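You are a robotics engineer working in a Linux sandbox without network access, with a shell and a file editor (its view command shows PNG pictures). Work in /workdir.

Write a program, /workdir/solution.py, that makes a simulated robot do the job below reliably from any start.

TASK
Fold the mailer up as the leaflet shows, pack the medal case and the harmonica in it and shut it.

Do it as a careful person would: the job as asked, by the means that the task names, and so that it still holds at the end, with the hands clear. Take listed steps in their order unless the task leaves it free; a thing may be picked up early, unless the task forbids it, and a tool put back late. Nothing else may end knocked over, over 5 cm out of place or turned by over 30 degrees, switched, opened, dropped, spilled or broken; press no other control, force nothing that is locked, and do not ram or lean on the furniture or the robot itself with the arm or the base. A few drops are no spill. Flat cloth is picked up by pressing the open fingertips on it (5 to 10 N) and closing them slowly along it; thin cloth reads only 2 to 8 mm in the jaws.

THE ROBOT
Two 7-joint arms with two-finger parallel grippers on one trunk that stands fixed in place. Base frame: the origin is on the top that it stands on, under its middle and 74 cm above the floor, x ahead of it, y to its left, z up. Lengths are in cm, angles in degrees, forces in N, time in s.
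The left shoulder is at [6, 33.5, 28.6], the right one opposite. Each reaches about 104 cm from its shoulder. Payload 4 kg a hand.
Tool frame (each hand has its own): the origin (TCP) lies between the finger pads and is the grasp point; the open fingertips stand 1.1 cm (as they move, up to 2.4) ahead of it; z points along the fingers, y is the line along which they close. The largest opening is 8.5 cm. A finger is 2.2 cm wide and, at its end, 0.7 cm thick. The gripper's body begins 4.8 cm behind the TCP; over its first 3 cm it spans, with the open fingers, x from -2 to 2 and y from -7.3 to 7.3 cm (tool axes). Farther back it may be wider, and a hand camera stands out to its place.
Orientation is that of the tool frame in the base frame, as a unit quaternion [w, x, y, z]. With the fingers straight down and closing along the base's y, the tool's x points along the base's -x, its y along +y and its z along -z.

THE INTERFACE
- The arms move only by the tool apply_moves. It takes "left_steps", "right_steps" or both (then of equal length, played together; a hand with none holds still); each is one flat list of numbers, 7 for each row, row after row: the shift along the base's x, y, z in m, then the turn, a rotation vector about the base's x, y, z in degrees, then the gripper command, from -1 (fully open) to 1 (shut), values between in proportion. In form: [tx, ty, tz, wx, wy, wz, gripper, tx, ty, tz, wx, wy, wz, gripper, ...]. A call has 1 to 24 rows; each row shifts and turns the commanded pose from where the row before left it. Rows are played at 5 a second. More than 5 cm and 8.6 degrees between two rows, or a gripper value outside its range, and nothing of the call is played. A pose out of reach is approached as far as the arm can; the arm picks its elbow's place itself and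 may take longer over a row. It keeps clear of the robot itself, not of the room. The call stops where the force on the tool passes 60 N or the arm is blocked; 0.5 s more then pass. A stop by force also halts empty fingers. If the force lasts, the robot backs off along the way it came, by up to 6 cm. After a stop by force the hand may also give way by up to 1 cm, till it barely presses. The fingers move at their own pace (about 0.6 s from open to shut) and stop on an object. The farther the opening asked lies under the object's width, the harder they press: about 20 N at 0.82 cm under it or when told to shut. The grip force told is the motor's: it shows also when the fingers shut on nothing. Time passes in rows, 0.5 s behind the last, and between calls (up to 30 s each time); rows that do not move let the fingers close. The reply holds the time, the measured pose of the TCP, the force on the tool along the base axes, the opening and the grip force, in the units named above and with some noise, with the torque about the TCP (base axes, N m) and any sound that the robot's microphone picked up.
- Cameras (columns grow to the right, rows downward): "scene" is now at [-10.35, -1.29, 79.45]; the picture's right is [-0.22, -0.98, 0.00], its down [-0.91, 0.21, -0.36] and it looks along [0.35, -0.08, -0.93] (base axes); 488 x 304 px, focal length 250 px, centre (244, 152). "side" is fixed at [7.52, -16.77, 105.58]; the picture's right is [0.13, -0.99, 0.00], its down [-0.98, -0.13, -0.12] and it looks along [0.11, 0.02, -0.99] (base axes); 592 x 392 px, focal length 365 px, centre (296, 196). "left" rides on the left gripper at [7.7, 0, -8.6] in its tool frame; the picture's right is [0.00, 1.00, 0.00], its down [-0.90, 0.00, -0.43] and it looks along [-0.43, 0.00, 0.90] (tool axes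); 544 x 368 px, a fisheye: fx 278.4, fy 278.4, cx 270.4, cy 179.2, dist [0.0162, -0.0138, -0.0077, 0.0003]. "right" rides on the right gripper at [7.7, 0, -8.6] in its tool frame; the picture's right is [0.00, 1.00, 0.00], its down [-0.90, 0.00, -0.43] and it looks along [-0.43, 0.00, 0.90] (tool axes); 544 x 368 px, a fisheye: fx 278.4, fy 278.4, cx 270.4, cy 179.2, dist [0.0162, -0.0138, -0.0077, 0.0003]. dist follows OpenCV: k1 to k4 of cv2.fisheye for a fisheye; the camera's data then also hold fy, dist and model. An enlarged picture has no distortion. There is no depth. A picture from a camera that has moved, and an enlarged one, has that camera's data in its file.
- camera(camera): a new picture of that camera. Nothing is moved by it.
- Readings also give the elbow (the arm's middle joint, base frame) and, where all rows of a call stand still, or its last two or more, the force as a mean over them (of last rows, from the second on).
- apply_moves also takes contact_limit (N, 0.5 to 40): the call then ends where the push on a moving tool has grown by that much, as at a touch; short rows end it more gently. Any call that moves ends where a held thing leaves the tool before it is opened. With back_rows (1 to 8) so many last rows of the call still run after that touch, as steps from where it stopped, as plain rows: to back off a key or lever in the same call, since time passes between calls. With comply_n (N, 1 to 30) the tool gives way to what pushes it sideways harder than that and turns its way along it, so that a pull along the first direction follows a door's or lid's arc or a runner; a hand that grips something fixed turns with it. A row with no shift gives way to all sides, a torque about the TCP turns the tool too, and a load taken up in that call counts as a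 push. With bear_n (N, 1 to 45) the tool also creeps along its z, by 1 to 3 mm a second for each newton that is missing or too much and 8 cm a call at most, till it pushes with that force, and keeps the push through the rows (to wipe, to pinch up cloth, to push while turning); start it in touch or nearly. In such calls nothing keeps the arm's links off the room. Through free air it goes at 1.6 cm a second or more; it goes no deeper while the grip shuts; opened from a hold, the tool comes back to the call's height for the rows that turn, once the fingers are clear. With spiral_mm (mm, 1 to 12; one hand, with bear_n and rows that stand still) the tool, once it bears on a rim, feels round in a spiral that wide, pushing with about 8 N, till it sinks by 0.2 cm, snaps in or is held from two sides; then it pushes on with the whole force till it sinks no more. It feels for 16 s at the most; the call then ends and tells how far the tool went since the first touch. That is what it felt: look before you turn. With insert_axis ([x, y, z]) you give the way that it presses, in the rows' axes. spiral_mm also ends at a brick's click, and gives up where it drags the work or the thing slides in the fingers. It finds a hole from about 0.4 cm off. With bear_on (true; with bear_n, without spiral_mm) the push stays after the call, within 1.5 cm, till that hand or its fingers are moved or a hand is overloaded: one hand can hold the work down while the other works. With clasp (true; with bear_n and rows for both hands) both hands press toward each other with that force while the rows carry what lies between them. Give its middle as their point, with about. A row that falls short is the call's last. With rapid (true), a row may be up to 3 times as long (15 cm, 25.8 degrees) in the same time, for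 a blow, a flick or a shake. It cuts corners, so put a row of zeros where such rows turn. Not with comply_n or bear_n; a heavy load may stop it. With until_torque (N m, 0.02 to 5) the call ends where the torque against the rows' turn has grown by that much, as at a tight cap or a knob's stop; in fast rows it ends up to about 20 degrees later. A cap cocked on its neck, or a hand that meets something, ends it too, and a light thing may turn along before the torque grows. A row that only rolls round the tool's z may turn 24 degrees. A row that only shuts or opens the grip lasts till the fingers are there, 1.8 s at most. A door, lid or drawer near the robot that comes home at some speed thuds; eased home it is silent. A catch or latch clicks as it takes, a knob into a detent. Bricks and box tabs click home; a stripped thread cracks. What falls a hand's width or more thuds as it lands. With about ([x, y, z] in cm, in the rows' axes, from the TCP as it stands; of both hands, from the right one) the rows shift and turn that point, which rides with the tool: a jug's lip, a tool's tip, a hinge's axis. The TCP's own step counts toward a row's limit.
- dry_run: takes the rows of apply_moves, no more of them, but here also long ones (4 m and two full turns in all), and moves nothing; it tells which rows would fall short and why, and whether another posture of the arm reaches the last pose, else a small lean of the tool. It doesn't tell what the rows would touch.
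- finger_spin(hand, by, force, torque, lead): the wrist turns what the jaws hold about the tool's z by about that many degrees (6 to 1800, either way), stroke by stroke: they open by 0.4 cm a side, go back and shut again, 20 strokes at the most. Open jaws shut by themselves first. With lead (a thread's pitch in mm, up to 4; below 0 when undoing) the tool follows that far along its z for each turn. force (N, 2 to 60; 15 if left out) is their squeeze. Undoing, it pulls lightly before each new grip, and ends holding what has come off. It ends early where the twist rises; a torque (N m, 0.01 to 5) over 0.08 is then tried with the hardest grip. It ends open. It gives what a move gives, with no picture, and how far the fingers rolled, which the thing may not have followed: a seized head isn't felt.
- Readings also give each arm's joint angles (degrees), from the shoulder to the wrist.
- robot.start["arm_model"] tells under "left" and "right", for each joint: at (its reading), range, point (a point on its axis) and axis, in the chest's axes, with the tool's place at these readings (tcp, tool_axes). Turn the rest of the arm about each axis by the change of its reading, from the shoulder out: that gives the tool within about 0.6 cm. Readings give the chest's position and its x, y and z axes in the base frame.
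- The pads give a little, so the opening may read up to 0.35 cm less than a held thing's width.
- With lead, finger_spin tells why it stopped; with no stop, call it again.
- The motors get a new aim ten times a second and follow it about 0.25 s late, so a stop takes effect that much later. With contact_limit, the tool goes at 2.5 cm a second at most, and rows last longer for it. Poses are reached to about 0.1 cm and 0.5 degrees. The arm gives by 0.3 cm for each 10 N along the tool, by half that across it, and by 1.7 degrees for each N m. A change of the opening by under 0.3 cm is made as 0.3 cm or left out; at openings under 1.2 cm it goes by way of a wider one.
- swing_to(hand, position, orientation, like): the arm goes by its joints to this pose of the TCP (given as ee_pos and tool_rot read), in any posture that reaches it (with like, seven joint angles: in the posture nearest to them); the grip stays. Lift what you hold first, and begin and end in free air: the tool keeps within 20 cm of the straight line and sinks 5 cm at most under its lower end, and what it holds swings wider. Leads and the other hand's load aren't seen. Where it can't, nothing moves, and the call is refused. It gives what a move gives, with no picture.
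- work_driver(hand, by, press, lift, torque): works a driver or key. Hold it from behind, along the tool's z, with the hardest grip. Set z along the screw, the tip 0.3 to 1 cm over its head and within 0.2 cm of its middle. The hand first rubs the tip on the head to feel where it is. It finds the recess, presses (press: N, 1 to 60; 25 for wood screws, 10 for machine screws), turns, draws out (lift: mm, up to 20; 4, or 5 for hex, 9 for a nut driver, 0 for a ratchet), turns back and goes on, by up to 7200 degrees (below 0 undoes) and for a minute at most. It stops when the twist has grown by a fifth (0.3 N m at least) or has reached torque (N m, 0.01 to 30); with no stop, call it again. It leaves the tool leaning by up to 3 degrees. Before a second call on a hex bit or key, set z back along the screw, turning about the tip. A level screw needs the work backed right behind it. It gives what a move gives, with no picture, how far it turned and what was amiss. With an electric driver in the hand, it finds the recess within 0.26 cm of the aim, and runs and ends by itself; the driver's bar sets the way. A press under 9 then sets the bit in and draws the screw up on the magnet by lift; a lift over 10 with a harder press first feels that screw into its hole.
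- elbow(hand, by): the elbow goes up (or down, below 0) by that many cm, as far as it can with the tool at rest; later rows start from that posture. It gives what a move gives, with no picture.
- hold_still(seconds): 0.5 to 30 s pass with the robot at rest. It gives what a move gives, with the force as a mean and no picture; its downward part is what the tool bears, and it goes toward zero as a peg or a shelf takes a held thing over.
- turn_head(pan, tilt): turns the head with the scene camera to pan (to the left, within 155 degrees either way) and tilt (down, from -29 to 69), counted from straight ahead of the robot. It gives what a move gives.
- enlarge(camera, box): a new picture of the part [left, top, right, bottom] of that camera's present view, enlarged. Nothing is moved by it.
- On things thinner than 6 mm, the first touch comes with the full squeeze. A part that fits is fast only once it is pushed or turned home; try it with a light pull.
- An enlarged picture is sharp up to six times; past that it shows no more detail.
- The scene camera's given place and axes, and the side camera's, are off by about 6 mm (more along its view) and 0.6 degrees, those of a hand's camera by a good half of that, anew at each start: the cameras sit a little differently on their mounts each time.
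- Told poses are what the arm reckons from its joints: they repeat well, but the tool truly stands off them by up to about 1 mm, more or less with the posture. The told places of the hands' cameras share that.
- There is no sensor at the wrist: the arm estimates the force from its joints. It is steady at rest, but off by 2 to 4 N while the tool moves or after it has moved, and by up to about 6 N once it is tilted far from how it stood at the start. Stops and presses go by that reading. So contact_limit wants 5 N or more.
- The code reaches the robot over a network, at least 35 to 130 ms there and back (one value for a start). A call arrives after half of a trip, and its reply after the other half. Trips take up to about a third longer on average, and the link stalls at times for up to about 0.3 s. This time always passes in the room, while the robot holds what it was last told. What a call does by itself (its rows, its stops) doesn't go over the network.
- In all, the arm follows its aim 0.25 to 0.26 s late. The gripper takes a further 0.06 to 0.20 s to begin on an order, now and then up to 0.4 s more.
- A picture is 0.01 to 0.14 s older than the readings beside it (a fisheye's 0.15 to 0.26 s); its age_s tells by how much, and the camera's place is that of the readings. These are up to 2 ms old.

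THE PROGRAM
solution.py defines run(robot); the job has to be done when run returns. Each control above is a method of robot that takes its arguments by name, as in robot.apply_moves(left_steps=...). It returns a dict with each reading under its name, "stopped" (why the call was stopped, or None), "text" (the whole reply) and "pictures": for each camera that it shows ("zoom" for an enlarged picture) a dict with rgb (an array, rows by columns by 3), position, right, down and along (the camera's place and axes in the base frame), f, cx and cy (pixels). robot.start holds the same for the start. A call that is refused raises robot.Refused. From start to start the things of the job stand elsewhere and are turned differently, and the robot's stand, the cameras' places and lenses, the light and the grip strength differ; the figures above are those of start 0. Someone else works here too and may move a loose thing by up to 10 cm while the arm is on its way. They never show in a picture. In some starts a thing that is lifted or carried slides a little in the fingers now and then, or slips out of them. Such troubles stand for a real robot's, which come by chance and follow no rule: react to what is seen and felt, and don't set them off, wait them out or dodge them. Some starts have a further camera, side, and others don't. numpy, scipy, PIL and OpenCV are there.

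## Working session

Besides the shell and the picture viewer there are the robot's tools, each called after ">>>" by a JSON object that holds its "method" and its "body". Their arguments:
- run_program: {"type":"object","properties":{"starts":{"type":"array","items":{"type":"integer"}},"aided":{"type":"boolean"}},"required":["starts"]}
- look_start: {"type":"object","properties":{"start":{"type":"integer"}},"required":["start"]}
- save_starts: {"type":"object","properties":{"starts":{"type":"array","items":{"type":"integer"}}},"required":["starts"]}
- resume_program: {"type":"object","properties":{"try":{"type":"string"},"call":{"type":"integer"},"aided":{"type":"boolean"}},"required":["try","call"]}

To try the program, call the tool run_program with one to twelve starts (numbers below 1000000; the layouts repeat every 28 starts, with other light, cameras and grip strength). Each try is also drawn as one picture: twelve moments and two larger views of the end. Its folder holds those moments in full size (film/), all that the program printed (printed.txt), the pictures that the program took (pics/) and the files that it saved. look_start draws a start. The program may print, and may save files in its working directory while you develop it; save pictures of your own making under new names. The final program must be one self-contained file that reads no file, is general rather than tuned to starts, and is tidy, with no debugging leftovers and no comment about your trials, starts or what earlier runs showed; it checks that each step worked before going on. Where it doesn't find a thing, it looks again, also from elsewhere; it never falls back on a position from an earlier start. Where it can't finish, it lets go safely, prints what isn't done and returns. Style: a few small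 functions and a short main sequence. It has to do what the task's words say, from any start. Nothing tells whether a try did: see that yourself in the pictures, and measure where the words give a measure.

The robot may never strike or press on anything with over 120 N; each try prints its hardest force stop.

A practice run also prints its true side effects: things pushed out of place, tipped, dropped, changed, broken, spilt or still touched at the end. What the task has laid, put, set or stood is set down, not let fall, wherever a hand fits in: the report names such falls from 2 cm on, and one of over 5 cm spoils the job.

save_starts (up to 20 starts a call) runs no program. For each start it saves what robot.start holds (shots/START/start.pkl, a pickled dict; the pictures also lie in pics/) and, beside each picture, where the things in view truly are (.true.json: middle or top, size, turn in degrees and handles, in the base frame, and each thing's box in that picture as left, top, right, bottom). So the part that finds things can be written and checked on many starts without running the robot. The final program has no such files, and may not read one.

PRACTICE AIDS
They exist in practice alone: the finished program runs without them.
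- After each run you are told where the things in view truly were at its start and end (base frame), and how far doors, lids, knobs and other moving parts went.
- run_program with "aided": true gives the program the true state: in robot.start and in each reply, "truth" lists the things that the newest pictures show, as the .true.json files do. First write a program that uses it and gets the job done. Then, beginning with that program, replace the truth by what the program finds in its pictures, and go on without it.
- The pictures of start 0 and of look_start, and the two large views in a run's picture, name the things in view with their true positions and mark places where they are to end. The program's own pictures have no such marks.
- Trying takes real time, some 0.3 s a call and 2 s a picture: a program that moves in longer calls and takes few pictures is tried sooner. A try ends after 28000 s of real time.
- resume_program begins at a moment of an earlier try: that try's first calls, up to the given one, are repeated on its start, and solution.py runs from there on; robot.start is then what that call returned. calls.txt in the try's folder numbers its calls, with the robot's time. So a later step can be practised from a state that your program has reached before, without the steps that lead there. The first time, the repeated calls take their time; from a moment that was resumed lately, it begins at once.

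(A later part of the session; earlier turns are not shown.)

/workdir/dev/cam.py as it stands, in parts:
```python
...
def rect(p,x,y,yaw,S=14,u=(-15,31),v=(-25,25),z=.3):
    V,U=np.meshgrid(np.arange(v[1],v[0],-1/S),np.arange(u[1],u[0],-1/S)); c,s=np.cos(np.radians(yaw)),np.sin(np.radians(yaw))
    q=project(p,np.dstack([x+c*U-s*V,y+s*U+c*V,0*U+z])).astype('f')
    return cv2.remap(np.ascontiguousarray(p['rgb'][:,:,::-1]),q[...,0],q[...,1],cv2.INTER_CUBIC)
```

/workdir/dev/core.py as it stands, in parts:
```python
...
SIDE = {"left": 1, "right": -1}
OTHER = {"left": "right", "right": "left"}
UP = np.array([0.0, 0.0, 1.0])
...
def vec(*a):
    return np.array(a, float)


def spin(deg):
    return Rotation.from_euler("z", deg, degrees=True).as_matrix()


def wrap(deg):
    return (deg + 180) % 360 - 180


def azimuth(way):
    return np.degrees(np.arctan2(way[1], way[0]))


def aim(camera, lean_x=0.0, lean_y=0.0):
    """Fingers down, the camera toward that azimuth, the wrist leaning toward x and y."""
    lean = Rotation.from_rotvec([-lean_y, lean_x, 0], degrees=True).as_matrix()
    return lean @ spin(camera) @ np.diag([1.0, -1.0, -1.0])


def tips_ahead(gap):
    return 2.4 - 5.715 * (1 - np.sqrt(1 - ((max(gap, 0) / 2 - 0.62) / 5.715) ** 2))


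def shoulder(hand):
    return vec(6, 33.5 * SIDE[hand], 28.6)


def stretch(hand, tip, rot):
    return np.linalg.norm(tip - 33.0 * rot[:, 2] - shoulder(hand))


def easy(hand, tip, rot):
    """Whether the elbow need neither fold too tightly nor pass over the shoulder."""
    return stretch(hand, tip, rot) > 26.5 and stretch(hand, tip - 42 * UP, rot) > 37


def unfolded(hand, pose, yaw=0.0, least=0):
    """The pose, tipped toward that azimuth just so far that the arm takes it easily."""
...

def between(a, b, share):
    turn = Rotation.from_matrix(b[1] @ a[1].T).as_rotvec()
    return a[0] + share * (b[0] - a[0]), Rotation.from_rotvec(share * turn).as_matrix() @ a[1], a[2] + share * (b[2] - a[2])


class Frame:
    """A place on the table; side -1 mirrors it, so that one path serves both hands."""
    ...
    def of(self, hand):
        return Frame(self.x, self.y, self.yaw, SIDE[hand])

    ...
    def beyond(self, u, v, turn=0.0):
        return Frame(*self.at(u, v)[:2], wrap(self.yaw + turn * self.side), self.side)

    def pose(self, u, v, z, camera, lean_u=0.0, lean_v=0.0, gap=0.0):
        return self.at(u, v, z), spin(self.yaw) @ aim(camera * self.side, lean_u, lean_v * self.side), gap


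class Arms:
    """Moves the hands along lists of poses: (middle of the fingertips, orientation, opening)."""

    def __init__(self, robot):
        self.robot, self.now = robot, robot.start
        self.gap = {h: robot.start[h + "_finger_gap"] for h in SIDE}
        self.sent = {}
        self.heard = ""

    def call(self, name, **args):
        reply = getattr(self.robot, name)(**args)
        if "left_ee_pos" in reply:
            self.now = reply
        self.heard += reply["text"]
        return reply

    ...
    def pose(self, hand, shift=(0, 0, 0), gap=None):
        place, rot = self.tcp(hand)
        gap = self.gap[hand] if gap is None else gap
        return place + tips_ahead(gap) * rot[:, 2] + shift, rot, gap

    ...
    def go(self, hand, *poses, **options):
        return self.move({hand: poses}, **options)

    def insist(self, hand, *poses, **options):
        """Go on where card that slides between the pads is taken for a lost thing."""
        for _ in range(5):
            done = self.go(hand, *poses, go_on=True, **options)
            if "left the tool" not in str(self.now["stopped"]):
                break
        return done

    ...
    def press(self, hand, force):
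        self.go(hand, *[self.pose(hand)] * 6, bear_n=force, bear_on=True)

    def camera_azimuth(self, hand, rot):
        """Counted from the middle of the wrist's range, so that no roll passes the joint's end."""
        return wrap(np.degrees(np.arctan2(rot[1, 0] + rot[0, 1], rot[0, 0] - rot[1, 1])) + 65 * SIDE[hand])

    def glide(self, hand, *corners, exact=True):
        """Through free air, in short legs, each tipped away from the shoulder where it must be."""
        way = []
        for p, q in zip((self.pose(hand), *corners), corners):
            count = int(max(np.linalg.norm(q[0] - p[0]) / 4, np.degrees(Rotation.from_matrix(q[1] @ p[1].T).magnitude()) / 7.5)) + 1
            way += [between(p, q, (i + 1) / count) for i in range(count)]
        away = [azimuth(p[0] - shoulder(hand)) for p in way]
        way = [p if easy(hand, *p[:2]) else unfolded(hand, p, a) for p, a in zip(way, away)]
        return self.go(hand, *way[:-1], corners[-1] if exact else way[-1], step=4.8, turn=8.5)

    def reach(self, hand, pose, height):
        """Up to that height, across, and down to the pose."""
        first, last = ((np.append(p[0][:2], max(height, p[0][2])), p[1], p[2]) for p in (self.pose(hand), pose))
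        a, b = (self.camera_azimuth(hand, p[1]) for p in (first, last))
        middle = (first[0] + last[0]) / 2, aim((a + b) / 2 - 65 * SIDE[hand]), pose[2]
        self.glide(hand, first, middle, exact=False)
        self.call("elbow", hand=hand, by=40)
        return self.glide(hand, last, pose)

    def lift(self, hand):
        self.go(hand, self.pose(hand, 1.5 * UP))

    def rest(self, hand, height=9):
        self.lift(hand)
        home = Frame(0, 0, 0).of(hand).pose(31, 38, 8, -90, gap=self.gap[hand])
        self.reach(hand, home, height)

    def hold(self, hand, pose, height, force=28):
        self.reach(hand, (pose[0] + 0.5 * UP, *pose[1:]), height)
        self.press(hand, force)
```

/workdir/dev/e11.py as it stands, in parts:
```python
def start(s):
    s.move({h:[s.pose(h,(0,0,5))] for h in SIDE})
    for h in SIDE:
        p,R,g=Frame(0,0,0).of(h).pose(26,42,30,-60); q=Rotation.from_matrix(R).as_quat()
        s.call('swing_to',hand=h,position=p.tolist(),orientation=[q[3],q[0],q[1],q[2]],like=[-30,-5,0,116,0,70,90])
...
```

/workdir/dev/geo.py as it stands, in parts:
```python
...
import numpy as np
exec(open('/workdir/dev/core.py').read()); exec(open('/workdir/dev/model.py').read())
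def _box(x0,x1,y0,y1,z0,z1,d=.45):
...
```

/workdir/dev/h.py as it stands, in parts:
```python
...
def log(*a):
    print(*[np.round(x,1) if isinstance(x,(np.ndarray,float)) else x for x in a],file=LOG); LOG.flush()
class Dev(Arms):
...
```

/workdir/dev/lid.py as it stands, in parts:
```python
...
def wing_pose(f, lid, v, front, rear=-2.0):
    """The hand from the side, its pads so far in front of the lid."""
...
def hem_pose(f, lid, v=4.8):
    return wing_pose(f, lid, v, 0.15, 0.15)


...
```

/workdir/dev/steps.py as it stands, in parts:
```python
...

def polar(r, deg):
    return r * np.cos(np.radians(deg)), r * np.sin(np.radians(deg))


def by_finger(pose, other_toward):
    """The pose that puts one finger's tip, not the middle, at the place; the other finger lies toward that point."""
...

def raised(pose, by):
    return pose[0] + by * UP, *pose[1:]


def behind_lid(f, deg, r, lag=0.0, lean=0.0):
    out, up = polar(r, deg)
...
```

```bash
cd /workdir && cat > dev/kin.py <<'E'
"""offline kinematics: fk, ik at a given elbow swivel, path tracking"""
import pickle
from scipy.optimize import least_squares
AM=pickle.load(open('/workdir/shots/19/start.pkl','rb'))['arm_model']
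def fk(h,q):
    m=AM[h]; R=np.eye(3); t=np.zeros(3); P=[]
    for a,p,q0,x in zip(m['axis'],m['point'],m['at'],q):
        a=vec(*a)/np.linalg.norm(a); p=vec(*p); P.append(R@p+t+[0,0,28.6])
        r=Rotation.from_rotvec(a*(x-q0),degrees=True).as_matrix(); t=t+R@(p-r@p); R=R@r
    return R@vec(*m['tcp'])+t+[0,0,28.6],R@np.array(m['tool_axes']).T,P
def swivel(h,P):
    e=P[5]-shoulder(h); e/=np.linalg.norm(e); up=UP-e*e[2]; up/=np.linalg.norm(up); d=P[3]-shoulder(h)
    return SIDE[h]*np.degrees(np.arctan2(d@np.cross(up,e),d@up))
def ik(h,pose,q0,sw=None):
    tcp=pose[0]-tips_ahead(pose[2])*pose[1][:,2]
    def res(q):
        p,R,P=fk(h,q); return np.r_[p-tcp,Rotation.from_matrix(R@pose[1].T).as_rotvec()*30,(q-q0)*.002,0 if sw is None else (swivel(h,P)-sw)*.1]
    r=least_squares(res,np.array(q0,float)); return r.x,round(swivel(h,fk(h,r.x)[2]))
def track(h,poses,q,sw=None,n=6):
    out=[]; p=fk(h,q); last=(p[0]+tips_ahead(0)*p[1][:,2],p[1],0)
    for b in poses:
        for k in range(1,n+1): q,s=ik(h,between(last,b,k/n),q,sw)
        last=b; out.append((q,s))
    return out
def show(h,poses,q,sw=None):
    for q,s in track(h,poses,q,sw): print(np.round(q).astype(int).tolist(),'sw',s,'elbow',np.round(fk(h,q)[2][3]).tolist())
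    return q
HOME=np.array([-11,16,0,138,0,26,102.])
E
cat > /tmp/g.py <<'E'
for n in ('geo','steps','lid','kin'): exec(open(f'/workdir/dev/{n}.py').read())
print(np.round(fk('left',[-63, 112, -49, 135, -24, 20, 159])[0],1),fk('left',[-63, 112, -49, 135, -24, 20, 159])[2][3])
b=Frame(21.5,0,0); f=b.of('left')
for cam in (-90,90):
  for sw in (0,25):
    print('camera',cam,'sw',sw)
    flip=lambda p:(p[0],p[1]@spin(0 if cam==-90 else 180),p[2])
    P=[f.pose(8,22,14,c) for c in ((-90,) if cam==-90 else (-90,0,90))]+[f.pose(6,18,14,cam,0,50)]+[flip(p) for p in (wing_pose(f,90,17,-2),hem_pose(f,90),hem_pose(f,125,6.3),hem_pose(f,160,6.3),hem_pose(f,160,15))]
    show('left',P,HOME,sw)
E
python3 /tmp/g.py
```

```text
[26.   6.8 13.5] [23.11834417 68.26454554 13.28900366]
camera -90 sw 0
[27, 6, 2, 131, 0, 43, 66] sw 0 elbow [10.0, 31.0, 70.0]
[-25, 26, 2, 144, -57, 56, 170] sw 0 elbow [23.0, 41.0, 66.0]
[-35, 78, 1, 125, -53, 86, 200] sw 0 elbow [39.0, 57.0, 37.0]
[-11, 85, 2, 136, -74, 91, 220] sw 0 elbow [47.0, 42.0, 32.0]
[-16, 86, 2, 136, -68, 83, 255] sw 0 elbow [46.0, 45.0, 31.0]
[-16, 89, 2, 135, -68, 76, 291] sw 0 elbow [46.0, 45.0, 30.0]
[-37, 84, 1, 130, -48, 70, 276] sw 0 elbow [39.0, 58.0, 33.0]
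camera -90 sw 25
[-36, 22, -75, 129, 28, 48, 32] sw 25 elbow [18.0, 43.0, 68.0]
[-59, 35, -44, 143, -44, 36, 148] sw 25 elbow [18.0, 53.0, 64.0]
[-53, 82, -19, 125, -44, 67, 183] sw 25 elbow [30.0, 67.0, 35.0]
[-30, 88, -16, 135, -72, 67, 213] sw 25 elbow [42.0, 54.0, 30.0]
[-34, 89, -16, 135, -64, 60, 245] sw 25 elbow [40.0, 57.0, 29.0]
[-35, 91, -15, 135, -62, 53, 280] sw 25 elbow [40.0, 57.0, 28.0]
[-55, 87, -17, 130, -35, 54, 255] sw 25 elbow [30.0, 68.0, 31.0]
camera 90 sw 0
[27, 6, 2, 131, 0, 43, 66] sw 0 elbow [10.0, 31.0, 70.0]
[27, 6, 3, 131, 0, 43, -24] sw 0 elbow [10.0, 31.0, 70.0]
[27, 6, 3, 131, 0, 43, -114] sw 0 elbow [10.0, 31.0, 70.0]
[-25, 26, 2, 144, -57, 56, -10] sw 0 elbow [23.0, 41.0, 66.0]
[-35, 78, 1, 125, -53, 86, 20] sw 0 elbow [39.0, 57.0, 37.0]
[-11, 85, 2, 136, -74, 91, 40] sw 0 elbow [47.0, 42.0, 32.0]
[-16, 86, 2, 136, -68, 83, 75] sw 0 elbow [46.0, 45.0, 31.0]
[-16, 89, 2, 135, -68, 76, 111] sw 0 elbow [46.0, 45.0, 30.0]
[-37, 84, 1, 130, -48, 70, 96] sw 0 elbow [39.0, 58.0, 33.0]
camera 90 sw 25
[-36, 22, -75, 129, 28, 48, 32] sw 25 elbow [18.0, 43.0, 68.0]
[-36, 22, -75, 129, 28, 48, -58] sw 25 elbow [18.0, 43.0, 68.0]
[-36, 22, -75, 129, 28, 48, -148] sw 25 elbow [18.0, 43.0, 68.0]
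[-59, 35, -44, 143, -44, 36, -32] sw 25 elbow [18.0, 53.0, 64.0]
[-53, 82, -19, 125, -44, 67, 3] sw 25 elbow [30.0, 67.0, 35.0]
[-30, 88, -16, 135, -72, 67, 33] sw 25 elbow [42.0, 54.0, 30.0]
[-34, 89, -16, 135, -64, 60, 65] sw 25 elbow [40.0, 57.0, 29.0]
[-35, 91, -15, 135, -62, 53, 100] sw 25 elbow [40.0, 57.0, 28.0]
[-55, 87, -17, 130, -35, 54, 75] sw 25 elbow [30.0, 68.0, 31.0]
```

```bash
cd /workdir
ls dev; ls shots/0 shots/0/pics; python3 - <<'E'
import json,glob,numpy as np
for k in range(28):
    T={}
    for f in glob.glob(f'/workdir/shots/{k}/pics/*.true.json'):
        d=json.load(open(f)); d=d if isinstance(d,list) else d.get('things',d)
        for t in d: T[t['name']]=t
    g=lambda n:(np.round(T[n]['centre'][:2]).astype(int).tolist(),round((T[n]['yaw']+(90 if n=='mailer' else 0))%360)) if n in T else None
    others=[(n,np.round(t.get('centre',t.get('top',[0,0]))[:2]).astype(int).tolist()) for n,t in T.items() if not n.startswith(('mailer','medal','harmonica','goal'))]
    print(k,g('mailer'),'case',g('medal case'),'harm',g('harmonica'),len(glob.glob(f'/workdir/shots/{k}/pics/*side.png')),others[:4])
E
```

```text
cam.py
core.py
e1.py
e10.py
e11.py
e2.py
e3.py
e4.py
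e5.py
e6.py
e7.py
e8.py
e9.py
geo.py
h.py
kin.py
lg
lid.py
mk
model.py
mont
ortho.py
steps.py
t.py
xlib.py
shots/0:
pics
start.pkl

shots/0/pics:
000_left.json
000_left.png
000_left.true.json
000_right.json
000_right.png
000_right.true.json
000_scene.json
000_scene.png
000_scene.true.json
000_side.json
000_side.png
000_side.true.json
0 ([17, 2], 194) case ([20, -33], 355) harm ([1, 18], 19) 1 []
1 ([19, 14], 171) case ([17, -24], 47) harm ([22, 47], 9) 1 []
2 ([10, -15], 9) case ([23, 13], 61) harm ([21, -47], 309) 1 [('dock leaflet', [52, -35]), ('desktop drive', [74, -39]), ('wiping dock', [71, -13]), ('laptop drive', [71, 11])]
3 ([12, -16], 3) case ([18, 22], 78) harm ([25, -43], 316) 1 [('wiping dock', [71, -13]), ('laptop drive', [71, 17]), ('dock leaflet', [52, -35]), ('memory stick', [80, 14])]
4 ([21, 22], 165) case ([20, -16], 160) harm ([25, 52], 337) 1 []
5 ([20, 17], 207) case ([22, -10], 7) harm ([21, 53], 193) 1 []
6 ([23, 20], 145) case ([7, -11], 224) harm ([2, 56], 262) 1 []
7 ([16, 9], 210) case ([15, -20], 317) harm ([23, 51], 205) 1 []
8 ([16, -5], 146) case ([24, -39], 338) harm ([20, 24], 38) 1 []
9 ([14, -1], 351) case ([18, 29], 4) harm ([17, -35], 288) 1 [('dock leaflet', [52, -25]), ('laptop drive', [71, 27]), ('desktop drive', [74, -36])]
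10 ([16, 2], 193) case ([20, -38], 317) harm ([2, 24], 167) 1 []
11 ([13, -11], 7) case ([11, 17], 325) harm ([5, -48], 44) 1 [('dock leaflet', [52, -35])]
12 ([19, -1], 155) case ([24, -40], 234) harm ([9, 21], 173) 1 []
13 ([3, -17], 9) case ([16, 8], 24) harm ([18, -38], 289) 1 [('dock leaflet', [47, -40]), ('desktop drive', [69, -44]), ('drive holder', [69, -48]), ('laptop drive', [66, 12])]
14 ([2, -16], 5) case ([16, 14], 193) harm ([20, -53], 141) 1 [('laptop drive', [66, 12]), ('dock leaflet', [47, -40]), ('wiping dock', [66, -18]), ('memory stick', [75, 18])]
15 ([16, -4], 193) case ([23, -36], 228) harm ([17, 21], 11) 1 []
16 ([22, 21], 155) case ([10, -7], 75) harm ([18, 50], 353) 1 []
17 ([23, 5], 205) case ([8, -23], 16) harm ([25, 41], 277) 1 []
18 ([23, 26], 199) case ([16, -7], 168) harm ([16, 59], 148) 1 []
19 ([20, 0], 153) case ([16, -40], 238) harm ([28, 42], 156) 1 [('fan vane', [-2, -66])]
20 ([21, 5], 209) case ([5, -19], 284) harm ([19, 32], 33) 1 []
21 ([18, 16], 204) case ([11, -14], 7) harm ([18, 51], 275) 1 []
22 ([6, 18], 182) case ([14, -18], 203) harm ([0, 54], 355) 1 []
23 ([17, 17], 158) case ([25, -14], 337) harm ([16, 61], 127) 1 [('dock leaflet', [-22, 45])]
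24 ([20, 19], 157) case ([29, -12], 300) harm ([16, 59], 320) 1 []
25 ([16, 3], 200) case ([24, -28], 277) harm ([15, 34], 284) 1 []
26 ([17, -6], 153) case ([19, -50], 2) harm ([16, 27], 38) 1 [('fan vane', [-16, -89]), ('vane holder', [-8, -82])]
27 ([20, 16], 193) case ([4, -18], 107) harm ([29, 53], 93) 1 []
```

```bash
cd /workdir && cat > /tmp/o.py <<'E'
import pickle,sys,cv2,numpy as np
sys.path.insert(0,'dev'); from cam import rect
ims=[]
for k in map(int,sys.argv[1:]):
    s=pickle.load(open(f'shots/{k}/start.pkl','rb')); p=s['pictures']['side']
    im=rect(p,0,0,0,S=2.6,u=(-30,55),v=(-75,75),z=0)
    for x in range(-20,55,20): cv2.line(im,(0,int((55-x)*2.6)),(6,int((55-x)*2.6)),(0,0,255))
    cv2.putText(im,str(k),(8,16),0,.6,(0,255,255),2); ims.append(im)
while len(ims)%4: ims.append(ims[0]*0)
cv2.imwrite('v/a.png',np.vstack([np.hstack(ims[i:i+4]) for i in range(0,len(ims),4)]))
E
python3 /tmp/o.py $(seq 0 27)
```

```text
(no output)
```

View /workdir/v/a.png

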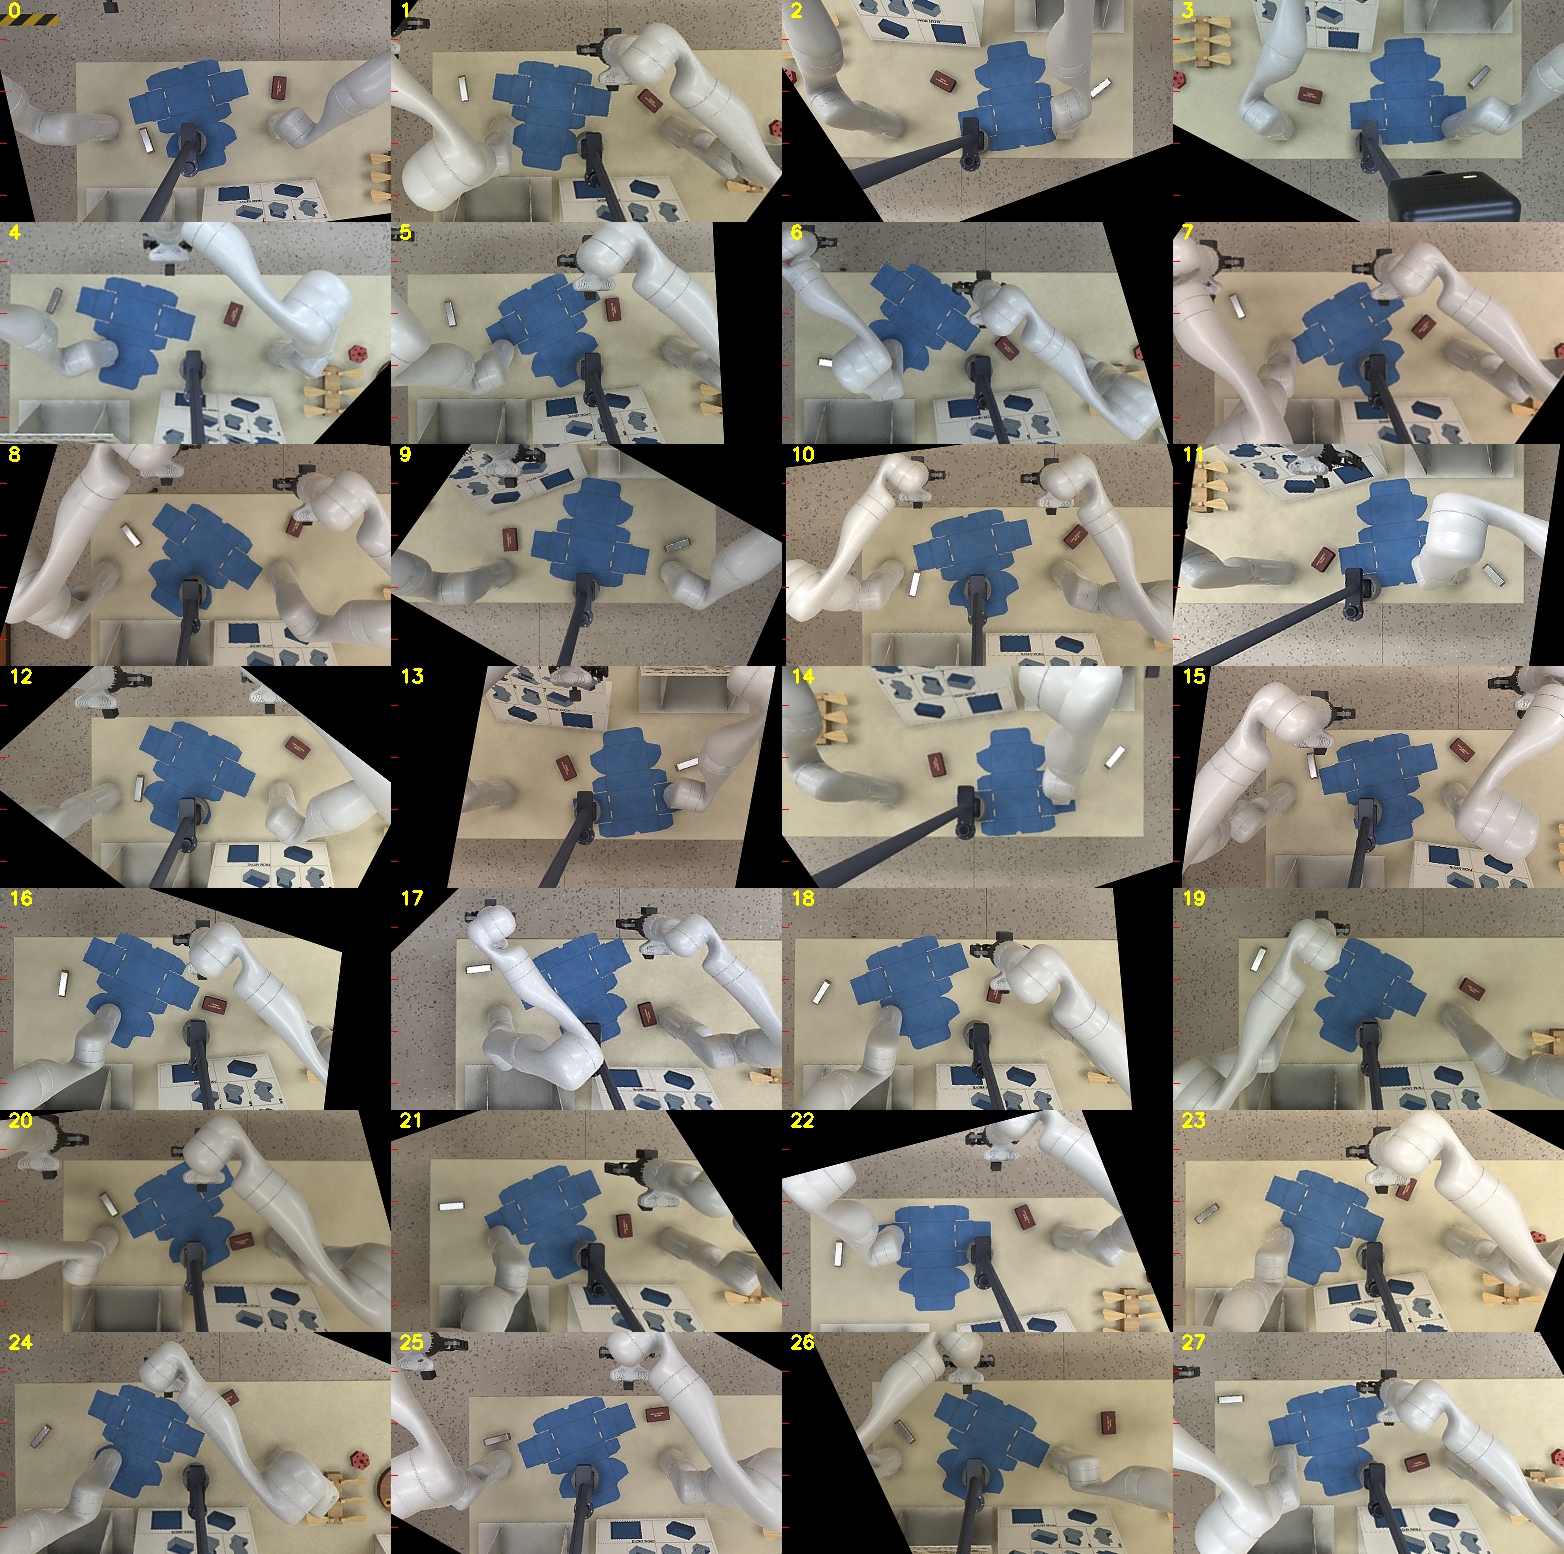

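```bash
cd /workdir && cat > /tmp/g.py <<'E'
for n in ('geo','steps','lid','kin'): exec(open(f'/workdir/dev/{n}.py').read())
f=Frame(0,0,0).of('left')
show('left',[f.pose(31,38,20,-90),f.pose(28,55,22,-50),f.pose(16,64,22,-20),f.pose(10,66,22,-20)],HOME,0)
E
python3 /tmp/g.py
cat > dev/t.py <<'E'
def swing(s,h,pose,like):
    tip,rot,gap=pose; x,y,z,w=Rotation.from_matrix(rot).as_quat()
    return s.call('swing_to',hand=h,position=(tip-tips_ahead(s.gap[h])*rot[:,2]).tolist(),orientation=[w,x,y,z],like=like)
def dry(s,h,*poses):
    rows,_=s.rows({h:poses},1.0,8,False); r=s.robot.dry_run(**{h+'_steps':np.ravel(rows[h][:24]).tolist()}); log(len(rows[h]),r['text'][:420])
def run(robot):
    s=Dev(robot); s.strict=False
    for h in SIDE:
        f=Frame(0,0,0).of(h)
        s.go(h,s.pose(h,5*UP))
        swing(s,h,f.pose(14,65,28,-20),[-75,12,0,110,0,55,95])
    s.call('turn_head',pan=0,tilt=69)
    for c in ('scene','left','right'): s.call('camera',camera=c)
    h='right'; f=Frame(0,0,0).of(h)
    s.glide(h,f.pose(30,40,28,-90),f.pose(24,12,28,-90,gap=0)); s.call('elbow',hand=h,by=40)
    s.glide(h,f.pose(22,0,22,0,0,0))
    for z in (22,12,2):
        s.go(h,f.pose(22,0,z,0)); dry(s,h,f.pose(0,0,z,0))
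    s.go(h,f.pose(22,0,12,0)); s.go(h,f.pose(22,0,20,0,-25)); s.call('camera',camera=h)
    s.go(h,f.pose(20,0,15,0,25)); s.call('camera',camera=h)
    s.glide(h,f.pose(22,0,15,-90),f.pose(12,12,18,110-180,0,45)); s.call('camera',camera=h)
E
dev/mk t
```

```text
[-10, -1, 1, 125, 0, 56, 102] sw 0 elbow [5.0, 33.0, 71.0]
[-41, 5, 4, 114, 0, 61, 96] sw 0 elbow [8.0, 36.0, 71.0]
[-67, 7, 6, 112, -1, 61, 93] sw 0 elbow [7.0, 38.0, 70.0]
[-78, 8, 6, 111, -1, 62, 104] sw 0 elbow [7.0, 39.0, 70.0]
```

>>> {"method": "run_program", "body": {"starts": [14], "aided": true}}

```text
start 14: the program ran to its end; ended at 46 s after 24 calls; force stops 0; side effects: none; picture: runs/062_start14/film.png
truly, at the start (base frame, cm): mailer middle [2.1, -15.8, 0.2], turned -85.0 degrees; medal case middle [16.5, 14.1, 1.0], turned -167.0 degrees; mailer inside top [2.5, -15.8, 0.3], turned -85.0 degrees; harmonica middle [19.5, -53.4, 1.0], turned 141.0 degrees; mailer leaflet middle [44.0, 6.0, 13.3], turned -82.0 degrees; laptop drive middle [66.0, 6.0, 6.0], turned 0.0 degrees; dock leaflet middle [46.9, -40.0, 13.3], turned 90.0 degrees; laptop drive middle [66.0, 12.0, 6.0], turned 180.0 degrees; wiping dock middle [66.0, -18.0, 3.1], turned 90.0 degrees; memory stick middle [75.0, 4.5, 4.6], turned 180.0 degrees; memory stick middle [75.0, 9.0, 4.6], turned 0.0 degrees; stick holder middle [69.0, 11.0, 1.5], turned 90.0 degrees; memory stick middle [75.0, 13.5, 4.6], turned 0.0 degrees; memory stick middle [75.0, 18.0, 4.6], turned 180.0 degrees; desktop drive middle [69.0, -51.0, 8.4], turned 180.0 degrees; mailer tuck flap middle [27.7, -13.5, 0.2], turned to -0.0 degrees (shut 90.0, open 0.0)
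truly, at the end (base frame, cm): mailer middle [2.1, -15.8, 0.2], turned -85.0 degrees; medal case middle [16.5, 14.1, 1.0], turned -167.0 degrees; mailer inside top [2.5, -15.8, 0.3], turned -85.0 degrees; harmonica middle [19.5, -53.4, 1.0], turned 141.0 degrees; mailer back wall middle [10.8, -15.0, 0.2], turned to -0.0 degrees (shut 90.0, open 0.0); mailer lid middle [19.4, -14.3, 0.2], turned to -0.0 degrees (shut 90.0, open 0.0); mailer left back ear middle [9.7, -3.6, 0.2], turned to 0.0 degrees (shut 90.0, open 0.0); mailer left lid wing middle [18.5, -3.8, 0.2], turned to 0.0 degrees (shut 90.0, open 0.0); mailer right back ear middle [11.7, -26.5, 0.2], turned to 0.0 degrees (shut 90.0, open 0.0); mailer right lid wing middle [20.4, -24.7, 0.2], turned to 0.0 degrees (shut 90.0, open 0.0); mailer tuck flap middle [27.7, -13.5, 0.2], turned to -0.0 degrees (shut 90.0, open 0.0); mailer left outer wall middle [1.0, -3.4, 0.2], turned to -0.0 degrees (shut 90.0, open 0.0); mailer left wall top middle [0.7, 0.1, 0.2], turned to 0.0 degrees (shut 90.0, open 0.0); mailer right outer wall middle [3.2, -28.3, 0.2], turned to -0.0 degrees (shut 90.0, open 0.0); mailer left inner wall middle [0.3, 3.5, 0.2], turned to 0.0 degrees (shut 90.0, open 0.0); mailer front wall middle [-6.7, -16.6, 0.2], turned to 0.0 degrees (shut 90.0, open 0.0)
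truly, parts that move: mailer tuck flap turns from 90 (shut) to 0 (open) degrees: -0 at the start, -0 to -0 on the way, -0 at the end; mailer right inner wall turns from 90 (shut) to 0 (open) degrees: 0 at the start, 0 to 0 on the way, 0 at the end; mailer lid turns from 90 (shut) to 0 (open) degrees: -0 at the start, -0 to -0 on the way, -0 at the end; mailer left lid wing turns from 90 (shut) to 0 (open) degrees: 0 at the start, 0 to 0 on the way, 0 at the end; mailer right lid wing turns from 90 (shut) to 0 (open) degrees: 0 at the start, 0 to 0 on the way, 0 at the end; mailer back wall turns from 90 (shut) to 0 (open) degrees: -0 at the start, -0 to -0 on the way, -0 at the end; mailer left back ear turns from 90 (shut) to 0 (open) degrees: 0 at the start, 0 to 0 on the way, 0 at the end; mailer left outer wall turns from 90 (shut) to 0 (open) degrees: -0 at the start, -0 to -0 on the way, -0 at the end
```

```bash
cd /workdir && dev/lg; dev/mont -w 600 -c 3
```

```text
#1 t=1 l[54.2, -3.7, 35.6] F[1, 1, -2] g8.5 j35,48,-10,23,8,110,141 sw12
#2 t=7 l[14.0, 65.0, 28.0] F[1, 1, -1] g8.5 j-69,4,8,105,-1,70,97 sw0
#3 t=8 r[35.8, -53.2, 37.6] F[1, 1, 0] g8.5 j-10,6,28,86,-3,89,-142 sw-4
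#4 t=20 r[14.0, -65.0, 28.1] F[0, 0, -1] g8.5 j-71,4,6,105,-1,71,97 sw0
#9 t=27 r[23.9, -12.0, 27.9] F[1, -2, 0] g0.0 j2,-3,-44,109,-2,73,44 sw-4
#11 t=31 r[22.0, 0.0, 21.9] F[-1, 0, 0] g0.0 j36,15,-35,104,10,64,-75 sw11
#12 t=32 r[22.0, 0.0, 22.1] F[-1, 1, 0] g0.0 j35,15,-35,104,9,63,-74 sw11
23 right hand would fall short: row 22, 23 (row 22: the arm would meet the robot's body; short by 0.7 cm and 0.0 degrees; no clear posture reaches the last pose from here; it does with the tool turned by [30.0, 0.0, 0.0] degrees about the base axes)
#13 t=34 r[22.0, -0.0, 11.9] F[2, 1, 1] g0.0 j41,24,-31,115,17,45,-81 sw14
22 right hand would fall short: row 19, 20, 21, 22 (row 19: the arm would meet the robot's body; short by 1.0 cm and 0.0 degrees; no clear posture reaches the last pose from here)
#14 t=35 r[22.0, -0.0, 2.0] F[2, -1, -1] g0.0 j49,36,-21,120,26,28,-89 sw13
22 right hand would fall short: row 16, 17, 18, 19, 20, 21, 22 (row 16: the arm would meet the robot's body; short by 0.6 cm and 0.0 degrees; no clear posture reaches the last pose from here)
#15 t=36 r[22.1, -0.0, 12.0] F[0, 0, -1] g0.0 j41,24,-31,115,17,45,-81 sw14
#16 t=38 r[22.0, 0.0, 20.0] F[-1, 0, 1] g0.0 j65,13,-26,116,37,58,-112 sw8
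#18 t=40 r[20.0, 0.0, 15.0] F[2, 0, 2] g0.0 j27,32,-34,102,-4,64,-56 sw19
  ! stretch right 14.2
#20 t=46 r[12.7, -11.1, 17.5] F[0, 0, -1] g0.0 j-67,22,-120,145,-3,32,24 sw27 right hand OOR: row 23 (row 23: joint 4 at its end (1 is at the shoulder); short by 0.6 cm and 7.0 degrees)
/workdir/runs/062_start14 6
```

View /workdir/v/a.png

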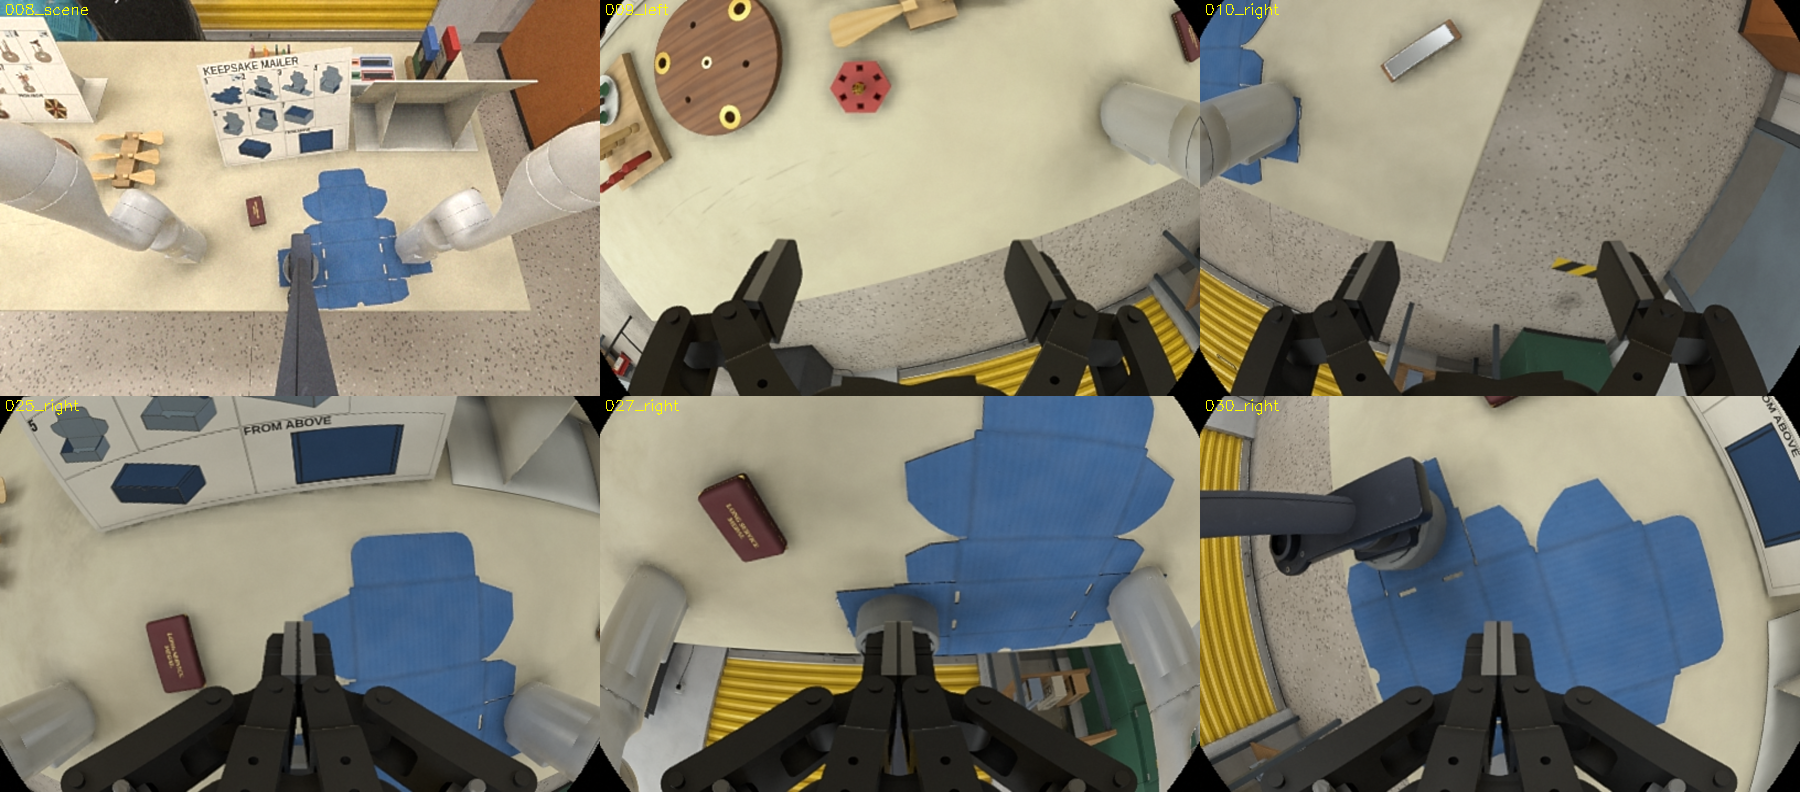

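```bash
cd /workdir
cp -r dev dev_old1
python3 - <<'E'
s=open('/workdir/dev/core.py').read()
a=s.index('    def camera_azimuth'); 
s=s[:a]+'''    def glide(self, hand, *corners, exact=True):
        """Through free air, in short legs, each tipped away from the shoulder where it must be."""
        way = []
        for p, q in zip((self.pose(hand), *corners), corners):
            count = int(max(np.linalg.norm(q[0] - p[0]) / 4, np.degrees(Rotation.from_matrix(q[1] @ p[1].T).magnitude()) / 7.5)) + 1
            way += [between(p, q, (i + 1) / count) for i in range(count)]
        way = [p if easy(hand, *p[:2]) else unfolded(hand, p, bearing(hand, p[0])) for p in way]
        return self.go(hand, *way[:-1], corners[-1] if exact else way[-1], step=4.8, turn=8.5)

    def reach(self, hand, pose, height):
        """Up to that height, across (round the arm's base and the post), and down to the pose."""
        first, last = ((np.append(p[0][:2], max(height, p[0][2])), p[1], p[2]) for p in (self.pose(hand), pose))
        a, b = first[0], last[0]
        bends = [(x, y) for x, y, gate in ((31, 38 * SIDE[hand], 0), (23, 0, 8)) if min(a[1], b[1]) + gate < y < max(a[1], b[1]) - gate]
        bends = sorted(bends, key=lambda p: abs(p[1] - a[1])) or [(a + b)[:2] / 2]
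        self.glide(hand, first, exact=False)
        for i, bend in enumerate(bends):
            share = (i + 1) / (len(bends) + 1)
            tip = vec(*bend, height if len(bends) > 1 else min(a[2], b[2]))
            self.glide(hand, (tip, aim(bearing(hand, tip) + (1 - share) * roll(hand, first) + share * roll(hand, last)), pose[2]), exact=False)
            self.call("elbow", hand=hand, by=40)
        return self.glide(hand, last, pose)

    def swing(self, hand, pose, posture):
        x, y, z, w = Rotation.from_matrix(pose[1]).as_quat()
        place = pose[0] - tips_ahead(self.gap[hand]) * pose[1][:, 2]
        self.call("swing_to", hand=hand, position=place.tolist(), orientation=[w, x, y, z], like=posture)
        self.sent = {}

    def lift(self, hand, by=1.5):
        self.insist(hand, self.pose(hand, by * UP), go_on=False)

    def rest(self, hand, height=12):
        self.reach(hand, (*aside(hand)[:2], self.gap[hand]), height)

    def hold(self, hand, pose, height, force=30):
        self.reach(hand, raised(pose, 0.5), height)
        self.press(hand, force)
'''
s=s.replace('''    def insist(self, hand, *poses, **options):''','''    def insist(self, hand, *poses, go_on=True, **options):''').replace("done = self.go(hand, *poses, go_on=True, **options)","done = self.go(hand, *poses, go_on=go_on, **options)")
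s=s.replace('''def stretch(hand''','''def bearing(hand, tip):
    return azimuth(tip - shoulder(hand))


def roll(hand, pose):
    """The camera's azimuth, counted from straight away from the shoulder; the wrist's range ends near 180."""
    tip, rot, _ = pose
    return wrap(azimuth((rot[0, 0] - rot[1, 1], rot[1, 0] + rot[0, 1])) - bearing(hand, tip))


def stretch(hand''',1)
s=s.replace('''def between(''','''def raised(pose, by):
    return pose[0] + by * UP, *pose[1:]


def between(''',1)
s=s.replace('''class Arms:''','''def aside(hand):
    return Frame(0, 0, 0).of(hand).pose(14, 68, 22, -20)


class Arms:''',1)
s=s.replace('''def wrap(deg)''','''def polar(r, deg):
    return r * np.cos(np.radians(deg)), r * np.sin(np.radians(deg))


def wrap(deg)''',1)
open('/workdir/dev/core.py','w').write(s)
E
cat > dev/items.py <<'E'


SIZE = {"medal case": (8.8, 5.2, 1.9), "harmonica": (10.2, 2.7, 1.9)}
GRIP_HEIGHT = {"medal case": 0.3, "harmonica": 0.6}
PACKING_LEANS = {"medal case": (12, 16), "harmonica": range(-12, 29, 4)}
ANY_LEAN = range(-44, 37, 4)


def grip_pose(item, place, lean, spare=2.6, lift=0.0):
    """Across the item, with the camera toward the place's u and the hand leaning that way."""
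    return place.pose(0, 0, GRIP_HEIGHT[item] + abs(polar(1.1, lean)[1]) + lift, 0, lean, gap=SIZE[item][1] + spare)


def hand_balls(pose):
    """Balls that cover the hand: their middles and radii."""
    tip, rot, gap = pose
    pairs = [(0, gap / 2 + 0.3, 2.2, 1.2), (0, gap / 2 + 1.5, 5, 1.8), (0, 5.2, 8.7, 2.1), (5, 2.5, 19, 2.4)]
    singles = [(7.5, 0, 12.4, 2.6), (-3.2, 0, 12.4, 2.6), (0, 0, 10, 3.8), (0, 0, 17, 4.3), (0, 0, 25, 4.6), (0, 0, 33, 4.6)]
    balls = np.array(singles + pairs + [(x, -y, back, r) for x, y, back, r in pairs])
    return tip + balls[:, :3] * (1, 1, -1) @ rot.T, balls[:, 3]


def clearance(hand, pose):
    """How far the arm stays from the table, the post and the arms' bases; below 0 if it cannot take the pose."""
    if not easy(hand, *pose[:2]) or stretch(hand, *pose[:2]) > 69 or abs(roll(hand, pose)) > 145:
        return -1
    middles, radii = hand_balls(pose)
    wrist = middles[5]
    forearm = [wrist + share * (shoulder(hand) - wrist) + 15 * UP for share in (0.15, 0.3, 0.45, 0.6)]
    middles, radii = np.vstack([middles, forearm]), np.append(radii, [5] * 4)
    gaps = [(middles[:, 2] - radii)[radii > 2].min()]
    for x, y, radius, top in ((0, 0, 5, 14), (-4, 0, 3.5, 80), (*shoulder(hand)[:2], 4.7, 22), (*shoulder(OTHER[hand])[:2], 5.5, 80)):
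        beside = np.hypot(middles[:, 0] - x, middles[:, 1] - y) - radius
        gaps.append((np.maximum(beside, middles[:, 2] - top) - radii).min())
    return min(gaps)


def best_grip(item, place, leans):
    """The hand, the place turned the way that its camera is to look, and the lean; None if no hand fits."""
    grips = [(hand, place.beyond(0, 0, turn), lean) for hand in SIDE for turn in (0, 180) for lean in leans]
    rooms = [clearance(hand, grip_pose(item, turned, lean)) for hand, turned, lean in grips]
    merits = [min(room, 4) - abs(lean) / 20 - abs(place.y - 33 * SIDE[hand]) / 200 if room > 0.7 else -99 for room, (hand, _, lean) in zip(rooms, grips)]
    return grips[np.argmax(merits)] if max(merits) > -99 else None
E
cat > /tmp/g.py <<'E'
import json,glob
for n in ('core','items'): exec(open(f'/workdir/dev/{n}.py').read())
for k in range(28):
    T={}
    for f in glob.glob(f'/workdir/shots/{k}/pics/*.true.json'):
        d=json.load(open(f)); d=d if isinstance(d,list) else d.get('things',d)
        for t in d: T[t['name']]=t
    out=[]
    for it in SIZE:
        p=Frame(*T[it]['centre'][:2],T[it]['yaw']); o=f'({p.x:.0f},{p.y:.0f})'
        for L in (PACKING_LEANS[it],ANY_LEAN):
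            g=best_grip(it,p,L); o+=' '+('NONE' if not g else f'{g[0][0]}{g[2]}/{clearance(g[0],grip_pose(it,g[1],g[2])):.1f}')
        out.append(o.ljust(36))
    print(k,*out,T['medal case']['size'] if k==0 else '',T['harmonica']['size'] if k==0 else '')
E
python3 /tmp/g.py
```

```text
0 (20,-33) NONE l4/3.9                 (1,18) l24/4.4 l-24/4.4              [8.8, 5.2, 1.9] [10.2, 2.7, 1.9]
1 (17,-24) l12/5.8 l4/4.0              (22,47) l12/6.8 l12/6.8               
2 (23,13) l12/6.5 l0/6.5               (21,-47) r12/6.8 r12/6.8              
3 (18,22) r12/3.9 r0/4.6               (25,-43) r12/6.8 r12/6.8              
4 (20,-16) l12/6.5 l0/6.5              (25,52) l0/6.8 l0/6.8                 
5 (22,-10) r12/6.5 r0/6.5              (21,53) l-8/6.9 l-8/6.9               
6 (7,-11) r12/0.8 l0/1.1               (2,56) l8/6.9 l8/6.9                  
7 (15,-20) l12/4.2 l0/3.8              (23,51) l4/6.9 l4/6.9                 
8 (24,-39) r16/6.4 r16/6.4             (20,24) r0/5.1 r0/5.1                 
9 (18,29) r12/4.6 r12/4.6              (17,-35) NONE r-40/2.9                
10 (20,-38) NONE r24/6.1                (2,24) NONE l-44/1.7                  
11 (11,17) r12/6.5 r0/5.0               (5,-48) r24/6.4 r-24/6.3              
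12 (24,-40) NONE l-20/6.3               (9,21) r28/2.9 l-40/4.3               
13 (16,8) l12/6.5 l0/6.5                (18,-38) NONE r32/5.1                 
14 (16,14) r12/4.2 r0/6.5               (20,-53) r4/6.9 r4/6.9                
15 (23,-36) l12/6.5 l-8/6.1             (17,21) r0/4.7 r0/4.7                 
16 (10,-7) l16/1.8 l24/2.2              (18,50) l16/6.7 l16/6.7               
17 (8,-23) NONE r-40/1.8                (25,41) l24/6.4 r-16/6.7              
18 (16,-7) r12/6.5 r0/6.5               (16,59) l0/6.8 l0/6.8                 
19 (16,-40) NONE NONE                   (28,42) l-8/6.9 l-8/6.9               
20 (5,-19) NONE NONE                    (19,32) r4/3.4 r4/3.4                 
21 (11,-14) l12/6.5 l0/4.9              (18,51) l-12/6.8 l-12/6.8             
22 (14,-18) l12/6.5 l0/4.2              (-0,54) l20/6.6 l-20/6.6              
23 (25,-14) r12/6.5 r0/6.5              (16,61) l0/6.8 l0/6.8                 
24 (29,-12) r12/6.5 r0/6.5              (16,59) l0/6.8 l0/6.8                 
25 (24,-28) NONE l0/6.1                 (15,34) NONE NONE                     
26 (19,-50) r12/6.5 r12/6.5             (16,27) r16/1.6 l-40/4.1              
27 (4,-18) NONE NONE                    (29,53) l0/6.8 l0/6.8                 
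```

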